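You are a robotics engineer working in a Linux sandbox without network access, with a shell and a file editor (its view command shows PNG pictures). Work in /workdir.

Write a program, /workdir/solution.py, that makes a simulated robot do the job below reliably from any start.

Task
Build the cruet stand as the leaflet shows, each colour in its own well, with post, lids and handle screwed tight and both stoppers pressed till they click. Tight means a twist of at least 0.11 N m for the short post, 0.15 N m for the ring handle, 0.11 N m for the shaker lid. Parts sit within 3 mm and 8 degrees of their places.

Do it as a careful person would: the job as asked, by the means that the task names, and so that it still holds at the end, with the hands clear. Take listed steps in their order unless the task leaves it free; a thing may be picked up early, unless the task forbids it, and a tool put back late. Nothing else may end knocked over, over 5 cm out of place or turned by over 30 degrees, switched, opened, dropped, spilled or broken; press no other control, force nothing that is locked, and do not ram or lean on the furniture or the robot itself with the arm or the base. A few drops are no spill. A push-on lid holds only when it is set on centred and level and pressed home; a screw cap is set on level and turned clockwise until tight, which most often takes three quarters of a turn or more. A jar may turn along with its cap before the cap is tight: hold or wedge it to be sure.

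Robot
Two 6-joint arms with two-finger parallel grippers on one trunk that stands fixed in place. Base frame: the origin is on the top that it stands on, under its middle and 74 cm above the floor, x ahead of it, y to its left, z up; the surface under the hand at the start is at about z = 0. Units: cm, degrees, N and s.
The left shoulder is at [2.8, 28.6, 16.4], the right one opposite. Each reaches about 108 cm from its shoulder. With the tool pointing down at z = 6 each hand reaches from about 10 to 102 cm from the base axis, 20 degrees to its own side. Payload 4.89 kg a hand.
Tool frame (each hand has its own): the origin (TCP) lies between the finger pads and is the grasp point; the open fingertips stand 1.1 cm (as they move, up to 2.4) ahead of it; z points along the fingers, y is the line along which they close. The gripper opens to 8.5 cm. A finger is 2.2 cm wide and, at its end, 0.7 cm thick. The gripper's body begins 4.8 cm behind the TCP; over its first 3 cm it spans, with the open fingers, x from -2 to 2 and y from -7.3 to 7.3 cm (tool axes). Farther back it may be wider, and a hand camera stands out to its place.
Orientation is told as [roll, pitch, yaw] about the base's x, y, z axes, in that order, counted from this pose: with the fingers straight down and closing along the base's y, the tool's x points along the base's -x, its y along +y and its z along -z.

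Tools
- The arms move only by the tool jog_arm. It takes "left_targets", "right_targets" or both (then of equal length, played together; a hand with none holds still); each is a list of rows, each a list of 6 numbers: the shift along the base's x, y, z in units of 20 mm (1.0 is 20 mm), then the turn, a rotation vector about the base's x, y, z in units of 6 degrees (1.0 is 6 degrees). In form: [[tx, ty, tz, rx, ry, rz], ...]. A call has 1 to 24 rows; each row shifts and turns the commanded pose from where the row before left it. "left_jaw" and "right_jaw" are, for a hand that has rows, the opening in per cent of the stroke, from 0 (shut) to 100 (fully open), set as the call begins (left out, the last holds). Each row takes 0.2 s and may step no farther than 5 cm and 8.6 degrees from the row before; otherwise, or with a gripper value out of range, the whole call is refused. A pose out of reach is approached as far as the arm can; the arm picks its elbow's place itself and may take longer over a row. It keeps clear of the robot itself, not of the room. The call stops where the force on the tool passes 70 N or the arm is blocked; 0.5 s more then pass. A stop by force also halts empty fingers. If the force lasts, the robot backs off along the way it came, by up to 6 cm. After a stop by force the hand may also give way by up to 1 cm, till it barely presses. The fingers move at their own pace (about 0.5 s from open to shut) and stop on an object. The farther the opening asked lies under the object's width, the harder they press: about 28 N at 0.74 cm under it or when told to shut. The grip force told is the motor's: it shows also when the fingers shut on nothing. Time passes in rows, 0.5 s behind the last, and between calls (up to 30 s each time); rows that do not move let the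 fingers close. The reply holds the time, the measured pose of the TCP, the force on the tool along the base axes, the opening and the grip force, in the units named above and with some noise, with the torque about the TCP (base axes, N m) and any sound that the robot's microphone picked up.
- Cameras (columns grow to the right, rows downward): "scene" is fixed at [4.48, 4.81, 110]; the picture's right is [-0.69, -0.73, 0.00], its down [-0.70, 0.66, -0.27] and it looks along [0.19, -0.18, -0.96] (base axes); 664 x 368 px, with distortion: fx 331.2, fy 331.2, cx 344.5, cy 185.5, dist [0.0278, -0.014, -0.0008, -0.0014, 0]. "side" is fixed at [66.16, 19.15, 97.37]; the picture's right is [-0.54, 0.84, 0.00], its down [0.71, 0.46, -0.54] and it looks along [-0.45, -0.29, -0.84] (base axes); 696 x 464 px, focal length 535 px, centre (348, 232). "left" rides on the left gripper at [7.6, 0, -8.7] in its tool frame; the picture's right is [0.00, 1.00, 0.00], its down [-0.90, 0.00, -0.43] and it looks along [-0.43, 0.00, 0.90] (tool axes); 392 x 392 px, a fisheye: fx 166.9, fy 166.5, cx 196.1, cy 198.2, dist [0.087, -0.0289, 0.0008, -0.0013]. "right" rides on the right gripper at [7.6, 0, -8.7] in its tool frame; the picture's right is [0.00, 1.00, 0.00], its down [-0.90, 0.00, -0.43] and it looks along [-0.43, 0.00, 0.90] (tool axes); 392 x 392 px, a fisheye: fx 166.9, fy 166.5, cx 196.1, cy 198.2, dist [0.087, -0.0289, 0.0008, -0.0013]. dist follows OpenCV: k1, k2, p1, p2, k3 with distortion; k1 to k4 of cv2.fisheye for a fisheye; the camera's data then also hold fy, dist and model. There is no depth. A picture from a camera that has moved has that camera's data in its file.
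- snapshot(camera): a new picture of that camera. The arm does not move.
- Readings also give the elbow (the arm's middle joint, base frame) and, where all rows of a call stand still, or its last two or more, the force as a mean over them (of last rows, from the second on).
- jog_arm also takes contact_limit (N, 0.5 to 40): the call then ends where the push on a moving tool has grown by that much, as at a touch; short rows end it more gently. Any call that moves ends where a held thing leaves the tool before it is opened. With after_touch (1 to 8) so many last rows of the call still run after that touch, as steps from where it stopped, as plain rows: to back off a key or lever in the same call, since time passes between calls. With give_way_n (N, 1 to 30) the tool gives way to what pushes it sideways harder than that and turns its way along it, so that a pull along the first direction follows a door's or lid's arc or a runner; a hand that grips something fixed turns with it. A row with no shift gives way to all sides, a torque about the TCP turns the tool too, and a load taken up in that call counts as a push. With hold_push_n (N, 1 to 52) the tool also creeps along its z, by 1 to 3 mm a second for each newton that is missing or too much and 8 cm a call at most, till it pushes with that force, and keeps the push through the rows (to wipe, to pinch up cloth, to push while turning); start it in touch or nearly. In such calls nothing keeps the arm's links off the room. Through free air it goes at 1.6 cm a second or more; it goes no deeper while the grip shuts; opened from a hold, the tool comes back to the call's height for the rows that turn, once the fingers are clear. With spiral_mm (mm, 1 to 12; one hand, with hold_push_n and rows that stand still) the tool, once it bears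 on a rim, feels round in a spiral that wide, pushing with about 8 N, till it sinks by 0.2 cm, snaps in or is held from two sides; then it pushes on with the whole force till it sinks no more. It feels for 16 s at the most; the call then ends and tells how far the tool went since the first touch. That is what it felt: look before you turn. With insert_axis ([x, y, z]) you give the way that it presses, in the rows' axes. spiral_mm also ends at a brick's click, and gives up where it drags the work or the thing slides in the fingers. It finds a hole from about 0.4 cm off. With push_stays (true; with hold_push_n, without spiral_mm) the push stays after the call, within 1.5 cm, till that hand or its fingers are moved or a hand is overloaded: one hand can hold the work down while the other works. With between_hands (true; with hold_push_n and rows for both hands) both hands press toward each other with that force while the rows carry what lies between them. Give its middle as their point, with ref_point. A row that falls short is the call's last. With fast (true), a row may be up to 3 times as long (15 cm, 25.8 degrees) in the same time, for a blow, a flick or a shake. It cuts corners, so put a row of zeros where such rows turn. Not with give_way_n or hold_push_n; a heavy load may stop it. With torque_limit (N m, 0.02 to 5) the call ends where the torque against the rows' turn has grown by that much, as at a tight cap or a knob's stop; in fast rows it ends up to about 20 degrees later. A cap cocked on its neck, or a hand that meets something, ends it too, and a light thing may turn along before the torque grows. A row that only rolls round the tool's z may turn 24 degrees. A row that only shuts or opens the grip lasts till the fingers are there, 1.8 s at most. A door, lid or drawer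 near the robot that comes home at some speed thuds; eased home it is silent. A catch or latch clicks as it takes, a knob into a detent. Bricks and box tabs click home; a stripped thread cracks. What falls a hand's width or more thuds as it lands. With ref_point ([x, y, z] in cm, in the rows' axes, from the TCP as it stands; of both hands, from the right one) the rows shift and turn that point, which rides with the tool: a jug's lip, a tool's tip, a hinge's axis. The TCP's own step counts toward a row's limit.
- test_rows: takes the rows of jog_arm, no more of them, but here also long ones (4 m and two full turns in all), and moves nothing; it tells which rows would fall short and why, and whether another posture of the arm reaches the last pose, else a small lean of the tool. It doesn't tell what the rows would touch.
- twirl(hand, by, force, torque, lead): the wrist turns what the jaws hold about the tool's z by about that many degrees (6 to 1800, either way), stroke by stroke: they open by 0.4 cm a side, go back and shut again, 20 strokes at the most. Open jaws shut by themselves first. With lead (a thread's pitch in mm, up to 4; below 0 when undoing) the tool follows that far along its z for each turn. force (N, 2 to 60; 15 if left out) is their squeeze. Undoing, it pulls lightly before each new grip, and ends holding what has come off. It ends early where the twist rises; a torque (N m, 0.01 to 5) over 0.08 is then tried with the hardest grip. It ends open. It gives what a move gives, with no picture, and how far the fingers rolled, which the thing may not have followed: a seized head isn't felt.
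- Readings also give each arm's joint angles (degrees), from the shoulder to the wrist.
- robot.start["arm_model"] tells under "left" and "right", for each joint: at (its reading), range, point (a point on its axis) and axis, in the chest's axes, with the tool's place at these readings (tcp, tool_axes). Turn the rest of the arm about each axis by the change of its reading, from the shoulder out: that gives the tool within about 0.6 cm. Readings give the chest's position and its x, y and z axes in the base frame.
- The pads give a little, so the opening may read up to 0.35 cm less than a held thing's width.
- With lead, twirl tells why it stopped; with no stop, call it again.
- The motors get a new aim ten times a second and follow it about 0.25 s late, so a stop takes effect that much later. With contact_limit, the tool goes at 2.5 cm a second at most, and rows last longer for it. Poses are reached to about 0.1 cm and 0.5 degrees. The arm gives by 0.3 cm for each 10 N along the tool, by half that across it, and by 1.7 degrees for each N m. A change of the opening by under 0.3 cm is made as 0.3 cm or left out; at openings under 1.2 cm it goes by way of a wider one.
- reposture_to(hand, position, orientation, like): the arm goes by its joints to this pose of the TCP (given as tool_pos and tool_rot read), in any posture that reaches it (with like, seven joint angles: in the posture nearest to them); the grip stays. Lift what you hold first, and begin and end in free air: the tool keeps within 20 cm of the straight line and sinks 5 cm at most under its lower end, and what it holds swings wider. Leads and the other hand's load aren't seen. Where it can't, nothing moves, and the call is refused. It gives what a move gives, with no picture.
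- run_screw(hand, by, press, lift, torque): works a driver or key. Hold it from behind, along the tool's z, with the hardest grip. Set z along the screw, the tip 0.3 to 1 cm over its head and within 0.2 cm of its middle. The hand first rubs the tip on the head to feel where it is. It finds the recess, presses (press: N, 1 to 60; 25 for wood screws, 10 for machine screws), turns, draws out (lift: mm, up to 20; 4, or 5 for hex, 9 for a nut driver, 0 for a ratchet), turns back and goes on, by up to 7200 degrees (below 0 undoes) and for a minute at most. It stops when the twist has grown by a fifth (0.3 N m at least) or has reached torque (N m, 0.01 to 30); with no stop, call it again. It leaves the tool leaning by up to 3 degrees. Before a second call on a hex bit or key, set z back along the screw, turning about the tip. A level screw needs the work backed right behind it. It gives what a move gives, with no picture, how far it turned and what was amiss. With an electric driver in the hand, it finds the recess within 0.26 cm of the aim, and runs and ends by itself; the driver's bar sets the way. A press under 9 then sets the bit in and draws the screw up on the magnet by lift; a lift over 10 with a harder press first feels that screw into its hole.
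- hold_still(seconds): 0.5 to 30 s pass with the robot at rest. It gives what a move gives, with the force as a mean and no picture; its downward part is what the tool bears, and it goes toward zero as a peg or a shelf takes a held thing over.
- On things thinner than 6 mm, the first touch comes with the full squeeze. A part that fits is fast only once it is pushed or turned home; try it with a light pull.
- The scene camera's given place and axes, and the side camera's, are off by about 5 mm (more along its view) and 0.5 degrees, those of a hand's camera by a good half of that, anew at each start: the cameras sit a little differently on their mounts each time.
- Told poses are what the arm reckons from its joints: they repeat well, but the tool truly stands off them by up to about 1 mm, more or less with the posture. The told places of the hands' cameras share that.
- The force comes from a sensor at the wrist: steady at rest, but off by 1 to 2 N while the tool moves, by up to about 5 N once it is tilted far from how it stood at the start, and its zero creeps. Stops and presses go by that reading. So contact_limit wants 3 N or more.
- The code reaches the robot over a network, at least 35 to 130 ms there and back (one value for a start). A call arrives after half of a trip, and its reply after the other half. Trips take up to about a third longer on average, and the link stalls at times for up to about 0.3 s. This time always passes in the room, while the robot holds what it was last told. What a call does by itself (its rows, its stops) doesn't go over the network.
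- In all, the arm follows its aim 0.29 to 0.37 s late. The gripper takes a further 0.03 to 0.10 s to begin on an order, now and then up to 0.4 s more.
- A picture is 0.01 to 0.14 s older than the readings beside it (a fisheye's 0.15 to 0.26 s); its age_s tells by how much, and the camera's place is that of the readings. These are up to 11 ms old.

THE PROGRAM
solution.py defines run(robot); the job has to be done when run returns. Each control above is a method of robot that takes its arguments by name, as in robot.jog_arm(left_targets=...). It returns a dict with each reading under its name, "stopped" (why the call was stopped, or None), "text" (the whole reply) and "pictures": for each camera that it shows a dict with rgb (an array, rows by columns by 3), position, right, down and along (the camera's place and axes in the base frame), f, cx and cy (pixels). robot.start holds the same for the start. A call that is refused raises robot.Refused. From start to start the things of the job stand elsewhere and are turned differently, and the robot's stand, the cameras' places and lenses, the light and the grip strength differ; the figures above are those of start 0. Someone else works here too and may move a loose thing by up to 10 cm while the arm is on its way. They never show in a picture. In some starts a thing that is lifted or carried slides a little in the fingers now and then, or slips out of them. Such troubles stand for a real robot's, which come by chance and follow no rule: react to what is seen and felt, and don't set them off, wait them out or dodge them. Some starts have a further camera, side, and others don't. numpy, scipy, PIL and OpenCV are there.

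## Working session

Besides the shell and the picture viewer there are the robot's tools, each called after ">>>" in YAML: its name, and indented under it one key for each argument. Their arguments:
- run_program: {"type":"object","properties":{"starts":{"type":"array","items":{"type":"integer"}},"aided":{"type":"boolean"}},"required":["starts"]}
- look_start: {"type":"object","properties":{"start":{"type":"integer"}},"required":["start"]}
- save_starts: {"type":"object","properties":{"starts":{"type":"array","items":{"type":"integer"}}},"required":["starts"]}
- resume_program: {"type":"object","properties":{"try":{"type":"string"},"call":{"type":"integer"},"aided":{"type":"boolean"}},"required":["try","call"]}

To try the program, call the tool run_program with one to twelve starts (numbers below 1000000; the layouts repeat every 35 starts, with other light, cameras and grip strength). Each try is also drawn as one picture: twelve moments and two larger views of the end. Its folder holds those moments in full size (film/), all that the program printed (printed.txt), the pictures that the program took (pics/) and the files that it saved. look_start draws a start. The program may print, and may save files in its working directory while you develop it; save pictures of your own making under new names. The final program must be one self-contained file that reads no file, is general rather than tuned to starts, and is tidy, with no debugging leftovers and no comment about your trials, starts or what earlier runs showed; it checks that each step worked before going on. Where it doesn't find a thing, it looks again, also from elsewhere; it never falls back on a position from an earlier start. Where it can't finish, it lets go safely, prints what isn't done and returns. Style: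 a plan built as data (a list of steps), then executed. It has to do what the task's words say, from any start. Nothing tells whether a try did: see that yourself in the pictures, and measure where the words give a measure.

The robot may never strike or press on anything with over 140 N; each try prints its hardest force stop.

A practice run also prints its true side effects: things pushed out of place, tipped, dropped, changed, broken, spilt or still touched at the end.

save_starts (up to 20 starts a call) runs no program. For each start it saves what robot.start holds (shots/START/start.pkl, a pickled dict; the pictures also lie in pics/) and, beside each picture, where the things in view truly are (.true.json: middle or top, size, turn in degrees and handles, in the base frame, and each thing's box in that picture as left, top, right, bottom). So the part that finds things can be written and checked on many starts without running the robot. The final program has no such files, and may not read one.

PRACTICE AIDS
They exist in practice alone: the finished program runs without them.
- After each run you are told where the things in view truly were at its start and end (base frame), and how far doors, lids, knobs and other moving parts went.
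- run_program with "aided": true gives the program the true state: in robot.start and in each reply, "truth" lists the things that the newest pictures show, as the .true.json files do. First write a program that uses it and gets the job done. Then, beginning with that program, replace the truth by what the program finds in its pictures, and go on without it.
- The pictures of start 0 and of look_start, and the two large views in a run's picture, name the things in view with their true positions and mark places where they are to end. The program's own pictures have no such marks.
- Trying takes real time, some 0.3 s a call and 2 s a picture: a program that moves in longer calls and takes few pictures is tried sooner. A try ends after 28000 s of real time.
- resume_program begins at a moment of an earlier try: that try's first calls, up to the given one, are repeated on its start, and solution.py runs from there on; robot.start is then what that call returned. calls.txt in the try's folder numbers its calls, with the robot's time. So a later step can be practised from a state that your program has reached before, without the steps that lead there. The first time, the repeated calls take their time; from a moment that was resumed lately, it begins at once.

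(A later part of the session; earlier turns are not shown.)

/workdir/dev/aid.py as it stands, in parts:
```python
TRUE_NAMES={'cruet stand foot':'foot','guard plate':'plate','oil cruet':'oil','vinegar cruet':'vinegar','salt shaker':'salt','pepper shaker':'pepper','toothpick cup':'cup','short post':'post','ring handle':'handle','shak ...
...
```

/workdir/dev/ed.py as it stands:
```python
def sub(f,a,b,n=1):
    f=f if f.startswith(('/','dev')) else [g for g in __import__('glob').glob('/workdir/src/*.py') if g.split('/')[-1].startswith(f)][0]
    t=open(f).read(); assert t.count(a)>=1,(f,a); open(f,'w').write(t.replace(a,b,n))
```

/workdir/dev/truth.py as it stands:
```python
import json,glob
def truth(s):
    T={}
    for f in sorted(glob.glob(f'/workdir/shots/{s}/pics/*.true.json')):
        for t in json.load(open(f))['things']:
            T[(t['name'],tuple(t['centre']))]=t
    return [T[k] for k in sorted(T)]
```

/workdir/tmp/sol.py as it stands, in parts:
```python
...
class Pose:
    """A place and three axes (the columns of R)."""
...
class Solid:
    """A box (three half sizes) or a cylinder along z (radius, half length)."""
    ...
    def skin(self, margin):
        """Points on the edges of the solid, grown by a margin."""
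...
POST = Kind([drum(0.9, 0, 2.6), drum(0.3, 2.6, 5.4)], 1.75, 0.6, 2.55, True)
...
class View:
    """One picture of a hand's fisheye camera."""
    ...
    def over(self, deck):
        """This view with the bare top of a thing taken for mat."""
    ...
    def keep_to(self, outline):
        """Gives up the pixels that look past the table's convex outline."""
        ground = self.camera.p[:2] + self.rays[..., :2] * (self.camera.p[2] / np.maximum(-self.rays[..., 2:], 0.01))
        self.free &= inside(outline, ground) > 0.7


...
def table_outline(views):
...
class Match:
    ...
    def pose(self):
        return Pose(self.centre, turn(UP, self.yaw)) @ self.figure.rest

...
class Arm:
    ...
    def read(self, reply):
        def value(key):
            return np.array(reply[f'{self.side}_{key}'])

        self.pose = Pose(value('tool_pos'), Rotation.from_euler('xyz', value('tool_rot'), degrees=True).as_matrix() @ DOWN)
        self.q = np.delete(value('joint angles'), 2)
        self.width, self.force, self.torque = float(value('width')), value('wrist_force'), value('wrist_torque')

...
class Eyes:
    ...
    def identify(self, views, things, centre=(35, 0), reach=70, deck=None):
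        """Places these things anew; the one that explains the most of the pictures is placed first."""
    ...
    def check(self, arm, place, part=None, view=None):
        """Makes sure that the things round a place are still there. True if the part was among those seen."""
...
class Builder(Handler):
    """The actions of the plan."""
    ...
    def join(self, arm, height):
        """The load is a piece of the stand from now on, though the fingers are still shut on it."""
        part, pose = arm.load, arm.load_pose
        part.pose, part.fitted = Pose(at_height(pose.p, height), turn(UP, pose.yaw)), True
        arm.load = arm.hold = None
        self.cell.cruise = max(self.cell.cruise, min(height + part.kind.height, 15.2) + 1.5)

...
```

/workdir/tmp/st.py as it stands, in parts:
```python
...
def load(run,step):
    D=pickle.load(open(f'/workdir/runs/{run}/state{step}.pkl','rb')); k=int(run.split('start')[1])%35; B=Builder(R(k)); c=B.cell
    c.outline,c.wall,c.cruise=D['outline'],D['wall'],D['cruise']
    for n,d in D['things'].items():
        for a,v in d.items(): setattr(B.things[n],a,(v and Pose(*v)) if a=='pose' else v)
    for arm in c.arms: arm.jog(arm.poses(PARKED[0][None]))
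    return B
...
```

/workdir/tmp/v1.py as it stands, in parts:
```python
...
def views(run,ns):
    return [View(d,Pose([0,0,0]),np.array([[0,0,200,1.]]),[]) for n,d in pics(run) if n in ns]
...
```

```bash
cd /workdir; cat src/80* 
```

```text
# ----------------------------------------------------------------------------- handling the parts

HEIGHTS = (0, 2, 5, 9, 14)
BACK = Pose([0, 0, -7])     # a step back along the tool


def stack(pose, heights=HEIGHTS):
    return [pose.shifted(UP * h) for h in heights]


def ways_to(places, hold, sweep=0):
    """For each place, the tool poses that bring a held part down to it and then turn it clockwise by `sweep`."""
    tools = [place @ hold.inverse() for place in places]
    return [stack(tool, HEIGHTS[::-2]) + [tool.turned(UP, -a) for a in range(20, sweep + 21, 20) if sweep] for tool in tools]


class Handler:
    """Picks parts up, stands them upright and carries them."""

    def __init__(self, robot):
        self.cell = Cell(robot)
        self.things = self.cell.things
        self.eyes = Eyes(self.cell)
        self.block_moved = False

    def reach(self, arm, beside, part, grip, opening):
        """Brings the open fingers round the part, looking on the way. False if the arm can't get there."""
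        arm.other.park(beside)
        sure = part.perched or (part.pose @ grip).R[2, 2] > -0.95 and self.eyes.look_over(arm, part)
        if not arm.travel(arm.lifted(part.pose @ grip, self.cell.cruise, opening), opening, then=[part.pose @ grip]):
            return False
        for floor in (part.top + 1.2, part.top + 0.9):
            sure |= self.eyes.check(arm, part.pose.p, part)
            goal = part.pose @ grip
            if arm.rate([stack(goal)], opening, spare=[part])[0][0] < -0.15:
                raise Trouble(f'no room round the {part.name}')
            arm.descend(arm.lifted(goal, floor, opening))
        if not sure:
            self.eyes.lose(part)
        arm.descend(goal)
        if part.perched and part.way == 0 and arm.touch(0.8, force=3.5):
            arm.shift(UP * 0.15)
        return True

    def close_on(self, arm, part, hold, width):
        arm.grip(0)
        if abs(arm.width - width) > 0.4:
            arm.grip(max(arm.width, width) + 0.7)
            self.eyes.lose(part)
        arm.load, arm.hold, arm.span, part.pose = part, hold, width, None

    def take_from_above(self, part, suits):
        """Grips an upright part twice, crosswise, which centres it. `suits(arm, hold)` vets the grip."""
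        kind, opening = part.kind, part.kind.width + 1.3
        swings = [(yaw, quarter) for yaw in YAWS for quarter in (-90, 90)]
        ways = [stack(part.pose @ kind.top_grip(yaw + quarter))[::-1]
                + [part.pose @ kind.top_grip(yaw + quarter * k / 4) for k in (3, 2, 1)]
                + stack(part.pose @ kind.top_grip(yaw), HEIGHTS[::2]) for yaw, quarter in swings]
        for arm, beside, i in itertools.islice(self.cell.choices(ways, opening, [part], lifts=part), 60):
            yaw, quarter = swings[i]
            if suits(arm, kind.top_grip(yaw).inverse()) and self.reach(arm, beside, part, kind.top_grip(yaw + quarter), opening):
                arm.grip(0)
                centred = arm.pose.p
                arm.grip(opening - 0.3)
                arm.roll(quarter)
                across = (centred - arm.pose.p) @ arm.aim.R[:, 0]
                self.close_on(arm, part, Pose([across, 0, arm.pose.p[2]], arm.aim.R.T @ part.pose.R), kind.width)
                return arm
        return None

    def ranked(self, part, grips):
        """Yields (arm, the other arm's posture, grip) for the grips that there is room for, best first."""
        for opening, alike in itertools.groupby(sorted(grips, key=lambda g: (-g.play, g.width)), lambda g: g.opening):
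            alike = list(alike)
            ways, costs = [stack(part.pose @ grip.pose) for grip in alike], np.array([grip.cost for grip in alike])
            choices = self.cell.choices(ways, opening, [part], bonus=costs.min() - costs, lifts=part if part.kind is not BLOCK else None)
            for arm, beside, i in itertools.islice(choices, 16):
                yield arm, beside, alike[i]

    def take(self, arm, beside, part, grip):
        if not self.reach(arm, beside, part, grip.pose, grip.opening):
            return False
        self.close_on(arm, part, grip.hold, grip.width)
        return True

    def feel_way_up(self, part):
        """Dips a corner of the shut fingers into the upper end of a standing part, to tell whether that is its mouth."""
        kind, pokes = part.kind, []
        part.pose = Pose(at_height(part.middle, 0))
        for yaw, tilt in itertools.product(YAWS, (30, -30)):
            R = tool_axes(yaw, tilt)
            corner = UP * (kind.height + 0.5) + heading(yaw) * 0.32 * np.sign(tilt)
            pokes.append(Grip(Pose(corner - R @ [-1.1 * np.sign(tilt), 0, fingertip(0)], R), 0, 0, cost=0.5 * (tilt < 0)))
        for arm, beside, poke in self.ranked(part, pokes):
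            if self.reach(arm, beside, part, poke.pose, 0):
                if arm.touch(1.1, force=4, pace=0.1) == (kind.mouth > 0):
                    part.pose = part.pose @ kind.on_head
                arm.shift(UP * 2, pace=0.5)
                arm.rise()
                return True
        return False

    def resting_poses(self, part, upright):
        """Poses on free spots; lying ones only where a slanted hand can come to stand the part up."""
        balls = part.balls()
        if upright:
            radius = (np.hypot(balls[:, 0], balls[:, 1]) + balls[:, 3]).max()
            return [Pose(spot, turn(UP, yaw)) for spot in self.cell.free_spots(part, radius) for yaw in YAWS[::2]]
        kind, half = part.kind, (balls[:, 2] + balls[:, 3]).max() / 2
        poses = [on_side(at_height(spot - heading(yaw) * half, kind.axis_height), yaw)
                 for spot in self.cell.free_spots(part, half) for yaw in YAWS[::2]]
        grip = kind.slanted_grip(90, 50 if kind.stands else 90, 0.3, False)
        ways = [stack(pose @ grip, HEIGHTS[::2]) for pose in poses]
        room = np.max([arm.rate(ways, kind.width + 1.3, beside=PARKED[0], spare=[part])[0] for arm in self.cell.arms], 0)
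        return [pose for pose, r in zip(poses, room) if r > 0.3] or poses

    def move_aside(self, part):
        """Takes the part by any grip that fits and puts it on a free spot, upright if it can. False if none fits."""
        every = part.kind.grips(part.way)
        for upright, grips in ((True, [g for g in every if g.erects]), (False, every * (part.way < 1))):
            places = self.resting_poses(part, upright) if grips else []
            for arm, beside, grip in self.ranked(part, grips if places else []):
                room, _ = arm.rate(ways_to(places, grip.hold), grip.width + 1.3, beside=beside, spare=[part])
                if room.max() > 0.1 and self.take(arm, beside, part, grip):
                    self.put_down(arm, places)
                    return True
        return False

    def slide_block(self, place):
        """Slides the parts block a little way from a place right beside it, once only. False if it can't."""
        block = self.things['block']
        if block.pose is None or self.block_moved or block.solids()[0].distance(place) > 4:
            return False
        solid, half = block.solids()[0], BLOCK.solids[0].half
        nearest = solid.pose(np.clip(solid.pose.inverse()(place), -half, half))
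        ways = [2.5 * heading(bearing(nearest - place) + angle) for angle in (0, 35, -35)]
        ways = [d for d in ways if min(s.distance(solid.skin(0) + d).min() for s in self.cell.solids([block]) + self.cell.pedestals) > 0.1]
        grips = [Grip(Pose([x, 0, BLOCK.tips + fingertip(2 * half[1])], tool_axes(yaw)), 2 * half[1], cost=0.05 * abs(x))
                 for x in range(-6, 7, 2) for yaw in (0, 180)]
        for arm, beside, grip in self.ranked(block, grips * bool(ways)):
            there = block.pose.shifted(ways[0]) @ grip.pose
            if arm.rate([stack(there)], grip.opening, beside=beside, spare=[block])[0][0] > 0 and self.take(arm, beside, block, grip):
                self.block_moved = True
                arm.shift(ways[0], 0.4, contact_limit=8)
                block.pose, arm.load = arm.load_pose, None
                arm.grip(grip.opening)
                arm.rise()
                return True
        return False

    def clear_round(self, place, but=None):
        """Moves away the loose part that stands most in the way of a hand at this place."""
        def nearness(thing):
            return min(solid.distance(place + UP * 4) for solid in thing.solids())

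        others = sorted((t for t in self.eyes.loose() if t is not but and t.kind is not BLOCK), key=nearness)
        if not any(self.move_aside(thing) for thing in others if nearness(thing) < 16):
            raise Trouble('there is no room for the hand')

    def carry(self, arm, places, sweep=0):
        """Carries the load to where it hangs over the best of the places; returns that place."""
        part, opening = arm.load, arm.span + 1.0
        arm.rise()
        ways = ways_to(places, arm.hold, sweep)
        bonus = np.array([-0.004 * np.linalg.norm(place.p - places[0].p) for place in places])
        for _, beside, i in itertools.islice(self.cell.choices(ways, opening, arms=[arm], bonus=bonus), 12):
            arm.other.park(beside)
            tool = arm.tool_for(places[i])
            if arm.travel(arm.lifted(tool.shifted(UP * 3), self.cell.cruise, arm.width), then=[tool]):
                return places[i]
        raise Trouble(f'no way to carry the {part.name}')

    def put_down(self, arm, places):
        part = arm.load
        place = self.carry(arm, places)
        self.eyes.check(arm, place.p)
        arm.descend(arm.tool_for(place).shifted(UP * 4.0))
        if not arm.touch(6.0, force=3.5):
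            raise Trouble(f'the {part.name} did not meet the table')
        part.pose, arm.load = place, None
        arm.grip(arm.span + 1.3)
        arm.shift(-arm.pose.R[:, 2] * 2.5, pace=1.2)
        arm.rise()
        self.eyes.check(arm, place.p, part)

    def set_down(self, arm):
        """Frees a hand of its load, in whatever way that can be brought to the table."""
        part = arm.load
        if part.kind is HANDLE and abs(arm.hold.R[2, 2]) > 0.95:
            arm = self.hand_over(arm, back=True)
        for upright in (True, False)[not part.kind.stands:]:
            places = self.resting_poses(part, upright)
            if places and next(self.cell.choices(ways_to(places, arm.hold), arm.span + 1.0, arms=[arm]), None):
                return self.put_down(arm, places)
        raise Trouble(f'no place for the {part.name}')

    def fetch(self, part, places, sweep=0):
        """Ends with the part hanging centred in a hand that can bring it to one of the places."""
        def suits(arm, hold):
            ways = ways_to(places, hold, sweep)
            return next(self.cell.choices(ways, part.kind.width + 1.0, [part], [arm]), None) is not None

        take = self.take_handle if part.kind is HANDLE else self.take_from_above
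        for _ in range(9):
            if part.kind.mouth and part.way == 0:
                self.cell.fallen.add(part.kind)
            doubtful = part.kind.mouth and part.kind in self.cell.fallen
            ready = not part.perched and (not doubtful or part.way and self.feel_way_up(part))
            if not any(suits(arm, part.kind.top_grip(yaw).inverse()) for arm in self.cell.arms for yaw in YAWS[::len(places)]):
                self.clear_round(places[0].p)
            elif ready and part.way == part.kind.stands and (arm := take(part, suits)):
                return arm
            elif not self.move_aside(part) and not self.slide_block(part.middle):
                self.clear_round(part.middle, but=part)
        raise Trouble(f'could not get hold of the {part.name}')

    def meetings(self, arm, grip):
        """Poses of this hand on the shaft of the upright handle and of the other on its ring, in the air; best first."""
        held = [Pose([x, y, self.cell.cruise + 2], turn(UP, yaw)) for x in (24, 32, 40) for y in (-20, -8, 8, 20) for yaw in YAWS]
        room, q = arm.rate([[h @ grip, h @ grip @ BACK] for h in held], 4.0, beside=PARKED[0], cruising=True)
        options = [(i, held[i] @ HANDLE.top_grip(yaw)) for i in np.nonzero(room > 0.3)[0] for yaw in (0, 180)]
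        if not options:
            return []
        beside = np.repeat([q[i, 0] for i, _ in options], 2, axis=0)
        other, _ = arm.other.rate([[ring, ring @ BACK] for _, ring in options], 2.6, beside=beside)
        score = [min(room[i], r, 2.0) + 0.08 * min(np.linalg.norm((ring.p - self.cell.foot.pose.p)[:2]), 18)
                 for (i, ring), r in zip(options, other)]
        return [(held[options[k][0]] @ grip, options[k][1]) for k in np.argsort(score)[::-1] if other[k] > 0][:8]

    def hand_over(self, giver, back=False):
        """The other hand takes the handle from above by its ring, or takes it back by its shaft."""
        part, taker, opening = giver.load, giver.other, 4.0 if back else 2.6
        grip = HANDLE.slanted_grip(90, 90, 0.6, False) if back else giver.hold.inverse()
        giver.rise()
        for meeting in self.meetings(taker if back else giver, grip):
            here, there = meeting[::-1] if back else meeting
            if not giver.travel(here):
                continue
            giver.settle(here)
            if taker.travel(there @ BACK, opening, then=[there]):
                taker.approach(there)
                taker.grip(0)
                if abs(taker.width - HANDLE.width) > 0.3:
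                    taker.grip(opening)
                    raise Trouble('the fingers did not find the handle')
                hold = grip.inverse() if back else taker.pose.inverse() @ giver.load_pose
                taker.load, taker.hold, taker.span = part, hold, HANDLE.width
                giver.load = giver.hold = None
                giver.grip(2.6)
                giver.go(giver.aim @ BACK)
                return taker
        raise Trouble('the hands find no place to meet')

    def take_handle(self, part, suits):
        """One hand lifts the lying handle, the other takes it over."""
        takers = [arm for arm in self.cell.arms if suits(arm, HANDLE.top_grip(0).inverse())]
        grips = [grip for grip in HANDLE.grips(0) if grip.pose([0, 0, 2.4])[2] < HANDLE.top]
        for arm, beside, grip in self.ranked(part, grips):
            if arm.other in takers and self.meetings(arm, grip.pose) and self.take(arm, beside, part, grip):
                return self.hand_over(arm)
        return None
```

```bash
cd /workdir; cat src/85* src/90*; cat dev/vw.py; cat dev/build.sh
```

```text
# ----------------------------------------------------------------------------- fitting the parts

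AROUND = np.concatenate([[[0, 0, 0]], circle(0, 0, 0.13, 0, 60), circle(0, 0, 0.26, 0, 36), circle(0, 0, 0.4, 0, 30)])

MISS = 0.6


@dataclass
class Seat:
    """Heights of a part's lower end: on the rim if it misses, set on, and home. Of a thread also its pitch,
    the twist that counts as tight, and the turn and the opening of the fingers for one stroke."""
    rim: float
    rest: float
    home: float
    pitch: float = 0.0
    twist: float = 0.0
    stroke: int = 0
    opening: float = 0.0


POST_SEAT = Seat(3.2, 2.33, FOOT_TOP, 0.125, 0.11, 120, 2.8)
PLATE_ON_POST = Seat(STUD_TOP, PLATE_SEAT, PLATE_SEAT)
HOLE = Seat(PLATE_TOP, 3.2, 3.2)
WELL = Seat(FOOT_TOP, WELL_FLOOR, WELL_FLOOR)
LID_SEAT = Seat(8.2, 7.65, 7.2, 0.3, 0.11, 120, 4.3)
NECK = Seat(13.0, 11.85, 11.7, opening=3.7)
HANDLE_SEAT = Seat(STUD_TOP, 6.72, 6.4, 0.09, 0.15, 180, 5.8)


class Builder(Handler):
    """The actions of the plan."""

    def spot(self, well, frame=None):
        """Where a well, or else the middle of the stand, is; as the plate has it, once that is on."""
        return (frame or self.cell.deck).pose([*WELLS.get(well, (0, 0))[:2], 0])

    def bring(self, part, well, seat):
        """Fetches the part and holds it over its place on the stand. Returns the arm and the part's aim."""
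        def places():
            yaws = [0.0] if part.kind is PLATE else YAWS
            return [Pose(at_height(self.spot(well), seat.home), self.cell.foot.pose.R @ turn(UP, yaw)) for yaw in yaws]

        arm = self.fetch(part, places(), seat.stroke)
        if part.kind is PLATE:
            self.look_past_plate(arm)
        place = self.carry(arm, places(), seat.stroke)
        if part.kind is PLATE:
            self.eyes.measure_plate(arm)
        else:
            self.eyes.measure_stand(arm)
        return arm, Pose(at_height(self.spot(well), seat.home), place.R)

    def look_past_plate(self, arm):
        """Checks the foot from beside it, since the plate in the hand hides what is right below."""
        R = arm.tool_for(self.cell.foot.pose).R
        arm.rise()
        for yaw in (0, 30, -30, 60, -60, 90, -90, 135, -135, 180):
            axes = turn(UP, yaw) @ R
            beside = arm.lifted(Pose(self.cell.foot.pose.p - axes[:, 0] * 19, axes), self.cell.cruise + 3, arm.width)
            if arm.rate([[beside]], arm.width, cruising=True)[0][0] > 0 and arm.travel(beside) and self.eyes.measure_stand(arm, 0.5):
                return

    def probe(self, arm, aim, seat, offset, clear=0.35):
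        """Lowers the load beside the aim till it touches. Returns the height of its lower end."""
        arm.settle(arm.tool_for(Pose(at_height(aim.p + offset, seat.rim + clear), aim.R)))
        arm.touch(seat.rim + clear + 0.3 - seat.rest)
        return arm.load_pose.p[2]

    def gauge(self, arm, aim, seat):
        """Misses the seat on purpose: the height of the touch tells how far the load has slid in the fingers."""
        across = aim.R @ arm.hold.R[1] * MISS
        offset = min(across, -across, key=lambda d: np.linalg.norm(aim.p + d - self.spot(None)))
        arm.descend(arm.tool_for(Pose(at_height(aim.p + offset, seat.rim + 1.5), aim.R)))
        height = self.probe(arm, aim, seat, offset, 1.1)
        if height > seat.rim + 0.12:
            arm.slid(height - seat.rim)
        return height

    def feel_in(self, arm, aim, seat, height=None):
        """Lowers the load past the rim of its seat, trying round the aim while it meets that rim."""
        height, offsets = height or self.gauge(arm, aim, seat), list(AROUND)
        floor = WELL_FLOOR if seat is HOLE else seat.rest - 0.25
        while not floor < height < 0.45 * seat.rim + 0.55 * seat.rest:
            if not offsets:
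                raise Trouble(f'the {arm.load.name} does not go in')
            arm.shift(UP * max(seat.rim + 0.35 - arm.load_pose.p[2], 0))
            height = self.probe(arm, aim, seat, offsets.pop(0))
            if height > seat.rim + 0.2:
                arm.slid(height - seat.rim)
                offsets = list(AROUND)

    def join(self, arm, height):
        """The load is a piece of the stand from now on, though the fingers are still shut on it."""
        part, pose = arm.load, arm.load_pose
        part.pose, part.fitted = Pose(at_height(pose.p, height), turn(UP, pose.yaw)), True
        arm.load = arm.hold = None
        self.cell.cruise = max(self.cell.cruise, min(height + part.kind.height, 15.2) + 1.5)

    def set_on(self, part, well, seat):
        """Ends with the part on its seat and a hand shut on it, which is returned."""
        if part.fitted:
            return self.regrip(part, seat)
        arm, aim = self.bring(part, well, seat)
        self.feel_in(arm, aim, seat)
        self.join(arm, seat.home)
        return arm

    def regrip(self, part, seat):
        def grip(i):
            return part.pose.shifted(UP * (seat.rest - seat.home)) @ part.kind.top_grip(YAWS[i])

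        opening = seat.opening
        ways = ways_to([grip(i) for i in range(len(YAWS))], Pose([0, 0, 0]), seat.stroke)
        for arm, beside, i in itertools.islice(self.cell.choices(ways, opening, [part]), 12):
            arm.other.park(beside)
            if arm.travel(arm.lifted(grip(i), self.cell.cruise, opening), opening, then=[grip(i)]):
                self.eyes.measure_stand(arm)
                arm.descend(grip(i))
                self.shut_on(arm, part)
                return arm
        raise Trouble(f'no hand gets at the {part.name}')

    def shut_on(self, arm, part):
        arm.grip(0)
        if arm.width < part.kind.width - 0.4:
            arm.grip(part.kind.width + 1.0)
            self.came_off(part)

    def came_off(self, part):
        part.fitted = False
        self.cell.fallen.add(part.kind)
        self.eyes.lose(part)

    # -- threads

    def twist(self, arm):
        """The torque about the tool's axis that opposes a clockwise turn."""
        return -arm.torque @ arm.pose.R[:, 2]

    def screw(self, arm, part, seat, strokes):
        """Grips and grips again for so many clockwise strokes; yields the turn that is left of the present one."""
        start, turns = arm.aim, (seat.rest - seat.home) / seat.pitch
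        for k in range(strokes):
            if k:
                arm.grip(seat.opening)
                arm.roll(-seat.stroke)
                arm.go(start.shifted(-UP * seat.pitch * min(k * seat.stroke / 360, turns)))
                self.shut_on(arm, part)
            arm.shift(-UP * 0.15, rest=1)
            while (left := seat.stroke - wrap(start.yaw - arm.aim.yaw - 90) - 90) > 1.5:
                yield left
            arm.shift(UP * 0.15)

    def screw_tight(self, arm, part, seat, creep):
        """Screws the part down till the twist rises, then creeps on till it is well over the twist asked."""
        idle, readings, seated = self.twist(arm), [], False
        needed = 360 * (seat.rest - seat.home) / seat.pitch
        for left in self.screw(arm, part, seat, int(1.3 * needed / seat.stroke) + 4):
            if not seated:
                seated = arm.roll(left, 8, seat.pitch * left / 360, torque_limit=0.8 * seat.twist)
                continue
            arm.roll(creep, creep / 2)
            readings.append(self.twist(arm) - idle)
            best = max(np.median(readings[k:k + 3]) for k in range(len(readings) - 2)) if len(readings) > 2 else 0
            if best > 1.7 * seat.twist or (best > 1.25 * seat.twist and len(readings) > 24):
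                arm.grip(part.kind.width + 1.3)
                return best
            if len(readings) > 40:
                readings, seated = [], False
        raise Trouble(f'the {part.name} does not get tight')

    def press_on(self, arm, part, seat, force):
        """Presses with the shut fingertips on the part that was just let go. Returns how high its lower end stood."""
        tips = part.kind.height + fingertip(0)
        arm.go(Pose(at_height(arm.aim.p, seat.rest + tips + 0.8), arm.aim.R), 1.5)
        arm.grip(0)
        idle = arm.force[2]
        if not arm.touch(1.8):
            self.came_off(part)
        met, self.cell.heard = arm.pose.p[2] - tips, ''
        for _ in range(12):
            if arm.force[2] - idle > force - 2 or 'heard: snap' in self.cell.heard:
                break
            arm.shift(-UP * min(0.03 * (force - arm.force[2] + idle), 0.3), pace=0.15)
        return met

    # -- the steps

    def look_round(self):
        self.eyes.survey()

    def free_shoulders(self):
        """Moves a cruet away that stands where a shoulder would sweep over it."""
        for cruet in (self.things['vinegar'], self.things['oil']):
            if cruet.pose is not None and cruet.way and self.cell.from_shoulders(cruet.pose.p) < 24.5:
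                self.move_aside(cruet)

    def screw_post(self, post):
        arm = self.set_on(post, None, POST_SEAT)
        self.screw_tight(arm, post, POST_SEAT, 5)
        arm.rise()

    def lay_plate(self, plate):
        self.eyes.look_at_stand()
        arm, aim = self.bring(plate, None, PLATE_ON_POST)
        self.feel_in(arm, Pose(aim.p, self.cell.foot.pose.R), PLATE_ON_POST)
        self.join(arm, PLATE_SEAT)
        plate.pose = self.cell.foot.pose.shifted(UP * PLATE_SEAT)
        arm.grip(PLATE.width + 1.0)
        arm.rise()

    def stand_in_well(self, vessel):
        arm, aim = self.bring(vessel, vessel.name, WELL)
        self.feel_in(arm, aim, HOLE)
        self.feel_in(arm, Pose(self.spot(vessel.name, self.cell.foot), aim.R), WELL, HOLE.rest)
        self.join(arm, WELL_FLOOR)
        arm.grip(vessel.kind.width + 1.0)
        arm.rise()

    def screw_lid(self, lid, shaker):
        """Runs the lid down in the fingers, then tightens it under the fingertips, whose push keeps the shaker from turning."""
        seat = LID_SEAT
        arm = self.set_on(lid, shaker.name, seat)
        start = arm.aim
        for left in self.screw(arm, lid, seat, 5):
            if arm.roll(left, 12, seat.pitch * left / 360, torque_limit=0.15):
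                break
        arm.grip(seat.opening)
        for force in (48, 52, 56, 56):
            arm.go(start.shifted(UP * 2.6))
            idle, readings = self.twist(arm), []
            height = self.press_on(arm, lid, seat, force)
            for _ in range(6):
                arm.roll(15, 5)
                readings.append(self.twist(arm) - idle)
            arm.shift(UP * 3, pace=0.6)
            if np.median(readings[-4:]) > 1.25 * seat.twist and height < seat.home + 0.2:
                return arm.rise()
        raise Trouble(f'the {lid.name} does not get tight')

    def press_stopper(self, stopper, cruet):
        arm = self.set_on(stopper, cruet.name, NECK)
        arm.grip(STOPPER.width + 1.0)
        height = self.press_on(arm, stopper, NECK, 42)
        arm.shift(UP * 4, pace=0.8)
        if 'heard: snap' not in self.cell.heard and abs(height - NECK.home) > 0.07:
            raise Trouble(f'the {stopper.name} did not click')

    def screw_handle(self, handle):
        arm = self.set_on(handle, None, HANDLE_SEAT)
        self.screw_tight(arm, handle, HANDLE_SEAT, 2)
        arm.rise(8)

    def withdraw(self):
        for arm in self.cell.arms:
            arm.rise()
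            arm.park(self.cell.parkings(arm)[0])

    def recover(self, thoroughly):
        """Gets the hands clear and empty, and finds what has gone missing."""
        for arm in self.cell.arms:
            if not arm.load and arm.force[2] > 8:
                arm.shift(UP * 0.03 * arm.force[2])
            if not arm.load and arm.width > 0.3 and arm.pose.p[2] < self.cell.cruise + 3:
                arm.grip(min(arm.width + 0.8, STROKE))
            arm.rise(3)
        if thoroughly and self.cell.outline is not None:
            self.eyes.review()
        self.eyes.search()
        for arm in self.cell.arms:
            if arm.load:
                self.set_down(arm)

    def let_go(self):
        """Sets down whatever is held, wherever there is room, and takes the hands away."""
        for arm in self.cell.arms:
            with suppress(Exception):
                if arm.load:
                    self.set_down(arm)
        for arm in self.cell.arms:
            with suppress(Trouble):
                if arm.load:
                    arm.touch(arm.pose.p[2], pace=0.5)
            arm.load = None
            with suppress(Trouble):
                arm.grip(min(arm.width + 1.0, STROKE))
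                arm.rise(8)
        with suppress(Exception):
            self.withdraw()
# ----------------------------------------------------------------------------- the job

@dataclass
class Step:
    aim: str
    action: object
    parts: tuple = ()


PLAN = [
    Step('find the parts', Builder.look_round),
    Step('make room for the shoulders', Builder.free_shoulders),
    Step('screw the post onto the foot', Builder.screw_post, ('post',)),
    Step('lay the guard plate on the post', Builder.lay_plate, ('plate',)),
    Step('stand the cup in its well', Builder.stand_in_well, ('cup',)),
    Step('stand the pepper shaker in its well', Builder.stand_in_well, ('pepper',)),
    Step('stand the salt shaker in its well', Builder.stand_in_well, ('salt',)),
    Step('screw a lid onto the pepper shaker', Builder.screw_lid, ('lid 1', 'pepper')),
    Step('screw a lid onto the salt shaker', Builder.screw_lid, ('lid 2', 'salt')),
    Step('stand the vinegar cruet in its well', Builder.stand_in_well, ('vinegar',)),
    Step('stand the oil cruet in its well', Builder.stand_in_well, ('oil',)),
    Step('press a stopper into the vinegar cruet', Builder.press_stopper, ('stopper 1', 'vinegar')),
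    Step('press a stopper into the oil cruet', Builder.press_stopper, ('stopper 2', 'oil')),
    Step('screw the ring handle onto the post', Builder.screw_handle, ('handle',)),
    Step('take the hands away', Builder.withdraw),
]
ATTEMPTS = 6


def carry_out(builder, step):
    """True once the step has worked."""
    parts = [builder.things[name] for name in step.parts]
    for attempt in range(ATTEMPTS):
        try:
            builder.cell.whim = 0.15 * attempt
            if attempt or any(part.pose is None for part in parts):
                builder.recover(thoroughly=attempt in (2, 4))
            if any(part.pose is None for part in parts):
                raise Trouble('a part is nowhere in sight')
            step.action(builder, *parts)
            return True
        except Exception as trouble:    # whatever it was, the hands must not be left as they are
            print(f'{step.aim}: {trouble}')
    return False


def run(robot):
    builder = Builder(robot)
    for number, step in enumerate(PLAN):
        if not carry_out(builder, step):
            builder.let_go()
            print('Not done:', '; '.join(rest.aim for rest in PLAN[number:]))
            return
    print('The cruet stand is built.')
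import sys; sys.path[:0]=['/workdir/dev','/workdir/tmp']
from mock import *
from PIL import Image,ImageDraw
np.set_printoptions(precision=2)
def records(run):
    f=open(f'/workdir/runs/{run}/views.pkl','rb')
    while True:
        try: yield pickle.load(f)
        except EOFError: return
def mkview(r):
    v=View(r['picture'],Pose(*r['mount']),r['balls'],[Solid(Pose(*p),h) for p,h in r['solids']]); v.rgb=r['picture']['rgb']; v.r=r; return v
def believed(r):
    T={n:Thing(n) for n in KINDS}
    for n,(p,f) in r['things'].items(): T[n].pose=p and Pose(*p); T[n].fitted=f
    return T
def true(r,n,near=None):
    L=[t for t in r['truth'] or [] if TRUE_NAMES.get(t['name'])==n.split()[0]]
    return min(L,key=lambda t:0 if near is None else np.linalg.norm(near-t['centre'])) if L else None
def masked(v,m): return np.uint8(v.rgb*(.45+.55*m[...,None]))
def save(ims,cols=4,name='crop'):
    h,w=ims[0].shape[:2]; ims=ims+[ims[0]*0]*(-len(ims)%min(cols,len(ims))); c=min(cols,len(ims))
    Image.fromarray(np.concatenate([np.concatenate(ims[i:i+c],1) for i in range(0,len(ims),c)],0)).save(f'/workdir/tmp/{name}.png')
#!/bin/bash
# build.sh [extra files]: concatenates src/ (and dev extras) into solution.py and tmp/sol.py
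cd /workdir
python3 - "$@" <<'P'
import glob,sys
parts=[open(f).read().strip('\n') for f in sorted(glob.glob('src/*.py'))+sys.argv[1:]]
t='\n\n\n'.join(parts)+'\n'
open('solution.py','w').write(t); open('tmp/sol.py','w').write(t)
P
```

```bash
cd /workdir; cat dev/ed.py; python3 - <<'P'
import sys; sys.path.insert(0,'dev'); from ed import sub
sub('30',"        return max(s.skin(0)[:, 2].max() for s in self.solids)\n\n    @property\n    def axis_height","        return float(max(s.skin(0)[:, 2].max() for s in self.solids))\n\n    @property\n    def axis_height")
P
grep -n '\] \* \|) \* bool\|\* (' src/*.py | grep -v 'np\.\|UP' | head -40; cat tmp/st.py; ls runs | tail -30; cat dev/mock.py | head -80
```

```text
def sub(f,a,b,n=1):
    f=f if f.startswith(('/','dev')) else [g for g in __import__('glob').glob('/workdir/src/*.py') if g.split('/')[-1].startswith(f)][0]
    t=open(f).read(); assert t.count(a)>=1,(f,a); open(f,'w').write(t.replace(a,b,n))
src/20_robot.py:17:            balls.append(beads([x, s * (pad + 0.37), tip - 0.35], [x, s * (pad + 0.45), tip - 1.6], 0.38, 3))
src/20_robot.py:19:            balls.append(beads([x, s * (pad + 0.6), tip - 2.3], [x, s * (pad + 0.8), tip - 3.4], 0.6, 2))
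src/20_robot.py:20:        balls.append(beads([0, s * (pad + 0.7), tip - 1.1], [0, s * (pad + 1.0), tip - 3.2], 0.6, 3))
src/20_robot.py:29:        joint = [0, s * (pad + 2.5), tip - 5.1]
src/20_robot.py:30:        balls.append(beads([0, s * (pad + 1.5), tip - 4.5], joint, 1.1, 2))
src/20_robot.py:33:            balls.append(beads([x, s * (pad + 0.8), tip - 4.3], [x, s * 1.3, -7.0], 0.85, 4))
src/20_robot.py:64:        x, z = R[:, :, 0] * self.mirror, R[:, :, 2] * self.mirror
src/20_robot.py:99:            beads(e + 0.15 * (w1 - e), w1, 4.6, 8),
src/20_robot.py:103:        balls[..., :3] = balls[..., :3] * self.mirror + self.base
src/30_parts.py:59:        ways = [Pose([0, 0, 0])] * self.stands + [self.on_head] * (fallen and self is STOPPER)
src/30_parts.py:71:        return Pose(tip - R[:, 2] * fingertip(self.width), R)
src/30_parts.py:79:        return Pose(tip - R[:, 2] * fingertip(self.height), R)
src/40_vision.py:29:    shares = {'grey': grey, 'white': grey * (1 - dark), 'wood': warm * (1 - 0.5 * deep), 'red': deep,
src/40_vision.py:31:    maps = {name: foreign * (0.5 + 0.5 * share) for name, share in shares.items()}
src/45_edges.py:31:                points.append(inner * (out + along * t) + out * CORNER)
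src/45_edges.py:45:        lines = view.camera(camera.inverse()(pose(points[:, None] + self.normals[:, None] * offsets[:, None])))
src/45_edges.py:52:        shift = offsets[k] + step * (after - before) / (4 * peak - 2 * before - 2 * after + 1e-9)
src/45_edges.py:71:                hits = eye.p + rays * ((points[:, 2] - eye.p[2]) / rays[:, 2])[:, None]
src/50_arm.py:67:            why = reply['stopped'] or 'out of reach' * ('out of reach' in reply['text'])
src/50_arm.py:88:        return self.jog(self.aim.line_to(goal, pace, 7.0) + [goal] * rest, **options)
src/50_arm.py:113:        self.jog([self.aim] * 2, opening)
src/50_arm.py:116:        self.jog([self.aim] * 2)
src/50_arm.py:256:            self.jog(poses + [goal] * 2, opening)
src/60_cell.py:95:                    score -= self.whim * (self.dice.random(len(score)) + self.dice.random())
src/70_eyes.py:180:                    gone += [thing] * bool(self.match_again([view], thing, 0, 0).seen > 0.5)
src/80_skills.py:120:        for upright, grips in ((True, [g for g in every if g.erects]), (False, every * (part.way < 1))):
src/80_skills.py:182:        arm.shift(-arm.pose.R[:, 2] * 2.5, pace=1.2)
src/85_fitting.py:59:            beside = arm.lifted(Pose(self.cell.foot.pose.p - axes[:, 0] * 19, axes), self.cell.cruise + 3, arm.width)
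src/85_fitting.py:71:        across = aim.R @ arm.hold.R[1] * MISS
src/85_fitting.py:157:        needed = 360 * (seat.rest - seat.home) / seat.pitch
import sys; sys.path.insert(0,'dev')
from mock import *
def load(run,step):
    D=pickle.load(open(f'/workdir/runs/{run}/state{step}.pkl','rb')); k=int(run.split('start')[1])%35; B=Builder(R(k)); c=B.cell
    c.outline,c.wall,c.cruise=D['outline'],D['wall'],D['cruise']
    for n,d in D['things'].items():
        for a,v in d.items(): setattr(B.things[n],a,(v and Pose(*v)) if a=='pose' else v)
    for arm in c.arms: arm.jog(arm.poses(PARKED[0][None]))
    return B
def grips(B,name):
    part=B.things[name]; s=f'{name} {part.pose.p[:2]} {part.pose.R[:,2]}'
    for arm in B.cell.arms:
        G=part.kind.grips(part.way); best=[arm.rate([stack(part.pose@g.pose)],g.opening,beside=PARKED[0],spare=[part])[0][0] for g in G]
        g=G[int(np.argmax(best))]; s+=f' | {arm.side} w{g.opening:.1f} n{sum(np.array(best)>0)} '+why(arm,stack(part.pose@g.pose),g.opening,beside=PARKED[0],spare=[part])
    print(s)
if __name__=='__main__':
    B=load(sys.argv[1],int(sys.argv[2])); grips(B,sys.argv[3]); print({n:(t.pose.p,round(t.pose.yaw)) for n,t in B.things.items() if n in sys.argv[3:]})
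041_start11
041_start13
041_start6
042_start1
043_start1
044_start6
045_start1
045_start13
045_start16
045_start22
045_start29
045_start6
046_start16
046_start2
046_start29
046_start3
046_start4
046_start5
046_start7
046_start8
047_start16
048_start16
049_start10
049_start12
049_start14
049_start15
049_start16
049_start17
049_start4
049_start9
"""Offline dry run of the planner: mock.py first last [seed] [-v]"""
import sys,pickle,time,os
os.environ['OPENBLAS_NUM_THREADS']='1'
sys.path[:0]=['/workdir/dev']
import glob
open('/workdir/tmp/mocksrc.py','w').write(SRC:='\n'.join(open(f).read() for f in sorted(glob.glob('/workdir/src/*.py'))))
exec(compile(SRC,'/workdir/tmp/mocksrc.py','exec'))
TERMS='slack fingers palm links palmlow wristlow ped pedfing wristself other self1 self2 cruise hand'.split()
def why(arm,poses,opening,**k):
    q=poses if isinstance(poses,np.ndarray) else arm.joints(poses); r=arm.room(q,opening,**k)
    if r.min()<-.5 and arm.kin.slack(q).min()<1: return 'slack %.0f'%arm.kin.slack(q).min()
    g=arm.gaps(q,opening,**k).min(1); i=g.argmin(); s=f'{TERMS[i]} {g[i]:.1f}'
    if i in(1,2,3,13):
        p,R_,L=arm.kin.chain(q); b={1:carried(finger_balls(opening),p,R_),3:L}.get(i); b=carried(palm_balls(opening),p,R_) if b is None else b
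        d={n:clearance(b,t.solids()).min() for n,t in arm.cell.things.items() if t.pose is not None and not(i==1 and t in k.get('spare',()))}; d['trunk']=clearance(b,TRUNK).min(); d['wall']=clearance(b,arm.cell.solids()[3:4]).min()
        s+=' '+min(d,key=d.get)
    return s
exec(open('/workdir/dev/aid.py').read().split('def take_truth')[0])
from truth import truth
np.set_printoptions(precision=1,suppress=True,linewidth=170)
V='-v' in sys.argv
LOG=[]
class R:
    Refused=KeyError
    def __init__(s,k): s.start=pickle.load(open(f'/workdir/shots/{k}/start.pkl','rb'))
def jog(s,poses,opening=None,**o):
    if opening is not None: s.width=opening
    if poses:
        s.aim=s.pose=poses[-1]; s.q=s.joints([s.pose])[0]
        assert np.isfinite(s.q).all(),'out of reach'
    if s.load: s.width=s.span
    return False
Arm.jog=jog; Arm.accepted=lambda *a:True
def touch(s,depth,*a,**k):
    if s.load: s.shift(-UP*max(0,depth-1))
    return True
Arm.touch=touch
def close_on(s,arm,part,hold,w):
    arm.load,arm.hold,part.pose=part,hold,None; arm.width=arm.span=w
Handler.close_on=close_on
_grip=Arm.grip
def grip(s,o):
    _grip(s,o)
    if o==0 and s.other.load and s.other.load.kind is HANDLE: s.width=HANDLE.width
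Builder.shut_on=lambda *a:0
Arm.grip=grip
_pd=Handler.put_down
def put_down(s,arm,places):
    p=arm.load; _pd(s,arm,places); LOG.append(f"{p.name}>{arm.side[0]}{'ILU'[p.way+1]}{'e'*int(abs(arm.span-p.kind.width)>.1)}({p.pose.p[0]:.0f},{p.pose.p[1]:.0f})")
Handler.put_down=put_down
class FakeView: pass
Eyes.shoot=lambda s,arm,**k:FakeView()
Eyes.check=lambda *a,**k:True
Eyes.measure_stand=Eyes.measure_plate=Eyes.fit_stand=lambda *a,**k:True
def feel_in(s,arm,aim,seat,*a): arm.go(arm.tool_for(Pose(at_height(aim.p,seat.rest),aim.R)))
Builder.feel_in=feel_in
def screw(s,*a): return iter(())
Builder.screw=screw; Builder.screw_tight=lambda *a:1
def press_on(s,arm,part,seat,*a): s.cell.heard='heard: snap'; s.n=0; return seat.home
Builder.press_on=press_on
def twist(s,arm): s.n=getattr(s,'n',0)+1; return 0.2*(getattr(s,'t',0) and 1)
def lid(s,lid,shaker): arm=s.set_on(lid,shaker.name,LID_SEAT); arm.grip(4.3); arm.rise()
for st in PLAN:
    if st.action is Builder.screw_lid: st.action=lid
def setup(cell,k,seed):
    T=truth(k); cnt={}
    for t in T:
        n=TRUE_NAMES.get(t['name'])
        if n in('lid','stopper'): cnt[n]=cnt.get(n,0)+1; n=f'{n} {cnt[n]}'
        if t['tilt']>45 and n in('oil','salt'): t['yaw']+=-90 if k==22 else 90
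        if n in cell.things: cell.things[n].pose=true_pose(t)
    ys=[t.pose.p[1] for t in cell.things.values() if t.pose]; w=cell.things['leaflet'].pose.p[0]+21
    y0,y1=min(min(ys)-10,-50),max(max(ys)+10,50)
    cell.outline=np.array([[-10,y0],[w,y0],[w,y1],[-10,y1]],float); cell.wall=w
    rng=np.random.default_rng(seed*100+k)
    for t in cell.things.values():
        if not seed or t.pose is None or t.kind in(LEAFLET,BLOCK) or rng.random()>.3: continue
        for _ in range(20):
            P=t.pose.shifted(heading(rng.uniform(0,360))*rng.uniform(3,10))
            if t.kind.rolls and rng.random()<.4: P=on_side(at_height(P.p,t.kind.axis_height),rng.uniform(0,360))
```

```bash
cd /workdir; cat > tmp/sm.py <<'P'
import sys,pickle,glob,time,os
os.environ['OPENBLAS_NUM_THREADS']='1'
sys.path[:0]=['/workdir/dev']
SRC='\n'.join(open(f).read() for f in sorted(glob.glob('/workdir/src/*.py'))); open('/workdir/tmp/smsrc.py','w').write(SRC)
exec(compile(SRC,'/workdir/tmp/smsrc.py','exec'))
exec(open('/workdir/dev/aid.py').read().split('def take_truth')[0])
np.set_printoptions(precision=2,suppress=True,linewidth=170)
class R:
    Refused=KeyError
    def __init__(s,k): s.start=pickle.load(open(f'/workdir/shots/{k}/start.pkl','rb'))
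def records(run):
    f=open(f'/workdir/runs/{run}/views.pkl','rb')
    while True:
        try: yield pickle.load(f)
        except EOFError: return
def mkview(r):
    v=View(r['picture'],Pose(*r['mount']),r['balls'],[Solid(Pose(*p),h) for p,h in r['solids']]); v.rgb=r['picture']['rgb']; v.r=r; return v
def builder(run,r=None):
    B=Builder(R(int(run.split('start')[1])%35))
    if r:
        for n,(p,f) in r['things'].items(): B.things[n].pose=p and Pose(*p); B.things[n].fitted=f
    return B
def true(r,n,near=None):
    L=[t for t in r['truth'] or [] if TRUE_NAMES.get(t['name'])==n.split()[0]]
    return min(L,key=lambda t:0 if near is None else np.linalg.norm(near-t['centre'])) if L else None
P
cat > tmp/sm1.py <<'P'
from sm import *
run='046_start3'; RS=list(records(run)); print(len(RS))
import itertools
for k,g in itertools.groupby(RS,lambda r:'<'.join(r['stack'][2:5])):
    g=list(g); print(k,g[0]['n'],g[-1]['n'],len(g))
B=builder(run); V=[mkview(r) for r in RS if 'survey' in r['stack'] and 'calibrate' not in r['stack']]
t=time.time(); B.eyes.identify(V,B.things.values()); print(time.time()-t)
for n,t in B.things.items(): print(n,t.pose and t.middle,t.pose and (t.way,t.perched))
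P
cd tmp; python3 sm1.py
```

```text
166
first_views<survey<look_round 6 18 4
look_from<views_of_table<survey 24 62 10
calibrate<survey<look_round 69 100 8
look_from<look_over<reach 106 106 1
check<g<reach 110 113 2
look_from<views_round<search 127 135 3
look_from<views_of_table<search 141 223 20
look_from<views_round<find_stand 231 239 3
look_from<views_of_table<review 243 281 10
look_from<views_round<search 285 293 3
look_from<views_of_table<search 299 381 20
look_from<views_round<search 387 395 3
look_from<views_of_table<search 401 483 20
look_from<views_round<find_stand 491 499 3
look_from<views_of_table<review 503 541 10
look_from<views_round<search 545 553 3
look_from<views_of_table<search 559 641 20
look_from<views_round<search 647 655 3
look_from<views_of_table<search 661 743 20
15.575342893600464
leaflet [58.93  6.87 13.35] (1, np.False_)
foot [29.85 70.    1.6 ] (1, np.False_)
block [ 6.22 72.12  1.2 ] (1, np.False_)
plate [ 28.67 -71.35   0.9 ] (1, np.False_)
vinegar [-24.7    8.95   5.9 ] (1, np.False_)
oil [ 34.85 -38.28   5.9 ] (1, np.False_)
cup [ 17.73 -31.2    3.1 ] (1, np.False_)
pepper [ 57.88 -63.15   1.7 ] (0, np.False_)
salt [  9.88 -67.     1.7 ] (0, np.False_)
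handle [  1.72 -71.69   0.5 ] (0, np.False_)
lid 1 [ 48.62 -66.05   0.85] (1, np.False_)
lid 2 [ 84.95 -21.27   0.85] (1, np.False_)
stopper 1 [ 17.28 -68.4    1.65] (1, np.False_)
stopper 2 [ 86.72 -24.5    1.65] (1, np.False_)
post [ 42.07 -65.55   0.88] (0, np.False_)
```

```bash
cd /workdir; cat > tmp/sm1.py <<'P'
from sm import *
run='046_start3'; RS=list(records(run))
B=builder(run); V=[mkview(r) for r in RS if 'survey' in r['stack'] and 'calibrate' not in r['stack']]
o=table_outline(V); B.cell.outline=o
for v in V: v.keep_to(o)
t=time.time(); B.eyes.identify(V,B.things.values()); print(time.time()-t)
for n,t in B.things.items(): print(n,t.pose and t.middle,t.pose and (t.way,bool(t.perched)))
# doubt / check
for r in RS:
    if r['n'] in (106,110,113):
        B=builder(run,r); v=mkview(r); v.keep_to(o); p=B.things['post']
        try: print(r['n'],B.eyes.check(None,p.middle,p,v),p.middle,true(r,'post'))
        except Trouble as e: print(r['n'],e)
# deck
for lo,hi in((231,239),(491,499),(127,135)):
    G=[r for r in RS if lo<=r['n']<=hi]; B=builder(run,G[0]); p=B.things['post']; p.pose=None; B.cell.fallen.add(POST); V=[mkview(r) for r in G]
    for v in V: v.keep_to(o)
    d=B.cell.deck; B.eyes.identify([v.over(d) for v in V],[p],d.pose.p,11,d); print(p.pose and (p.middle,p.way,p.perched,p.pose.R[:,2]),true(G[0],'post'),d.pose.p)
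    for n in('lid 1','stopper 1','cup','handle'):
        q=B.things[n]; old=q.pose; B.cell.fallen.add(q.kind); B.eyes.identify([v.over(d) for v in V],[q],d.pose.p,11,d); print('  ghost',n,q.pose and q.middle); q.pose=old
P
cd tmp; python3 sm1.py
```

```text
10.685656070709229
leaflet [58.93  6.87 13.35] (1, False)
foot [45.67  1.83  1.6 ] (1, False)
block [48.13 23.53  1.2 ] (1, False)
plate [ 42.67 -20.16   0.9 ] (1, False)
vinegar [20.57 17.07  5.9 ] (1, False)
oil [ 34.85 -38.28   5.9 ] (1, False)
cup [ 17.73 -31.2    3.1 ] (1, False)
pepper [21.23 -0.5   3.5 ] (1, False)
salt [17.53 -7.42  3.5 ] (1, False)
handle [44.02 40.12  0.5 ] (0, False)
lid 1 [ 47.07 -43.78   0.85] (1, False)
lid 2 [24.15  8.28  0.85] (1, False)
stopper 1 [35.53 42.3   1.25] (0, False)
stopper 2 [30.85 30.32  1.25] (0, False)
post [54.   18.05  0.88] (0, False)
106 True [54.08 17.82  0.88] {'name': 'short post', 'centre': [54.0, 17.9, 0.9], 'size': [1.8, 1.8, 5.4], 'yaw': 92.0, 'tilt': 90, 'foot_top_z': [0.0, 1.8]}
110 True [54.   17.9   0.88] {'name': 'short post', 'centre': [54.0, 17.9, 0.9], 'size': [1.8, 1.8, 5.4], 'yaw': 92.0, 'tilt': 90, 'foot_top_z': [0.0, 1.8]}
113 False [54.   17.9   0.88] {'name': 'short post', 'centre': [54.0, 17.9, 0.9], 'size': [1.8, 1.8, 5.4], 'yaw': 92.0, 'tilt': 90, 'foot_top_z': [0.0, 1.8]}
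(array([40.05,  1.57,  2.88]), 0, np.True_, array([-0.5 ,  0.87,  0.  ])) {'name': 'short post', 'centre': [39.8, 1.8, 2.2], 'size': [1.8, 1.8, 5.4], 'yaw': -149.0, 'tilt': 86, 'foot_top_z': [1.0, 3.5]} [45.45  1.67  0.  ]
  ghost lid 1 None
  ghost stopper 1 None
  ghost cup None
  ghost handle None
(array([40.04,  1.59,  2.88]), 0, np.True_, array([-0.5 ,  0.87,  0.  ])) {'name': 'short post', 'centre': [39.8, 1.8, 2.2], 'size': [1.8, 1.8, 5.4], 'yaw': -149.0, 'tilt': 86, 'foot_top_z': [1.0, 3.5]} [45.64  1.69  0.  ]
  ghost lid 1 None
  ghost stopper 1 None
  ghost cup None
  ghost handle None
(array([39.7 ,  1.57,  2.88]), 0, np.True_, array([-0.5 ,  0.87,  0.  ])) {'name': 'short post', 'centre': [39.8, 1.8, 2.2], 'size': [1.8, 1.8, 5.4], 'yaw': -149.0, 'tilt': 86, 'foot_top_z': [1.0, 3.5]} [45.45  1.67  0.  ]
  ghost lid 1 None
  ghost stopper 1 None
  ghost cup None
  ghost handle None
```

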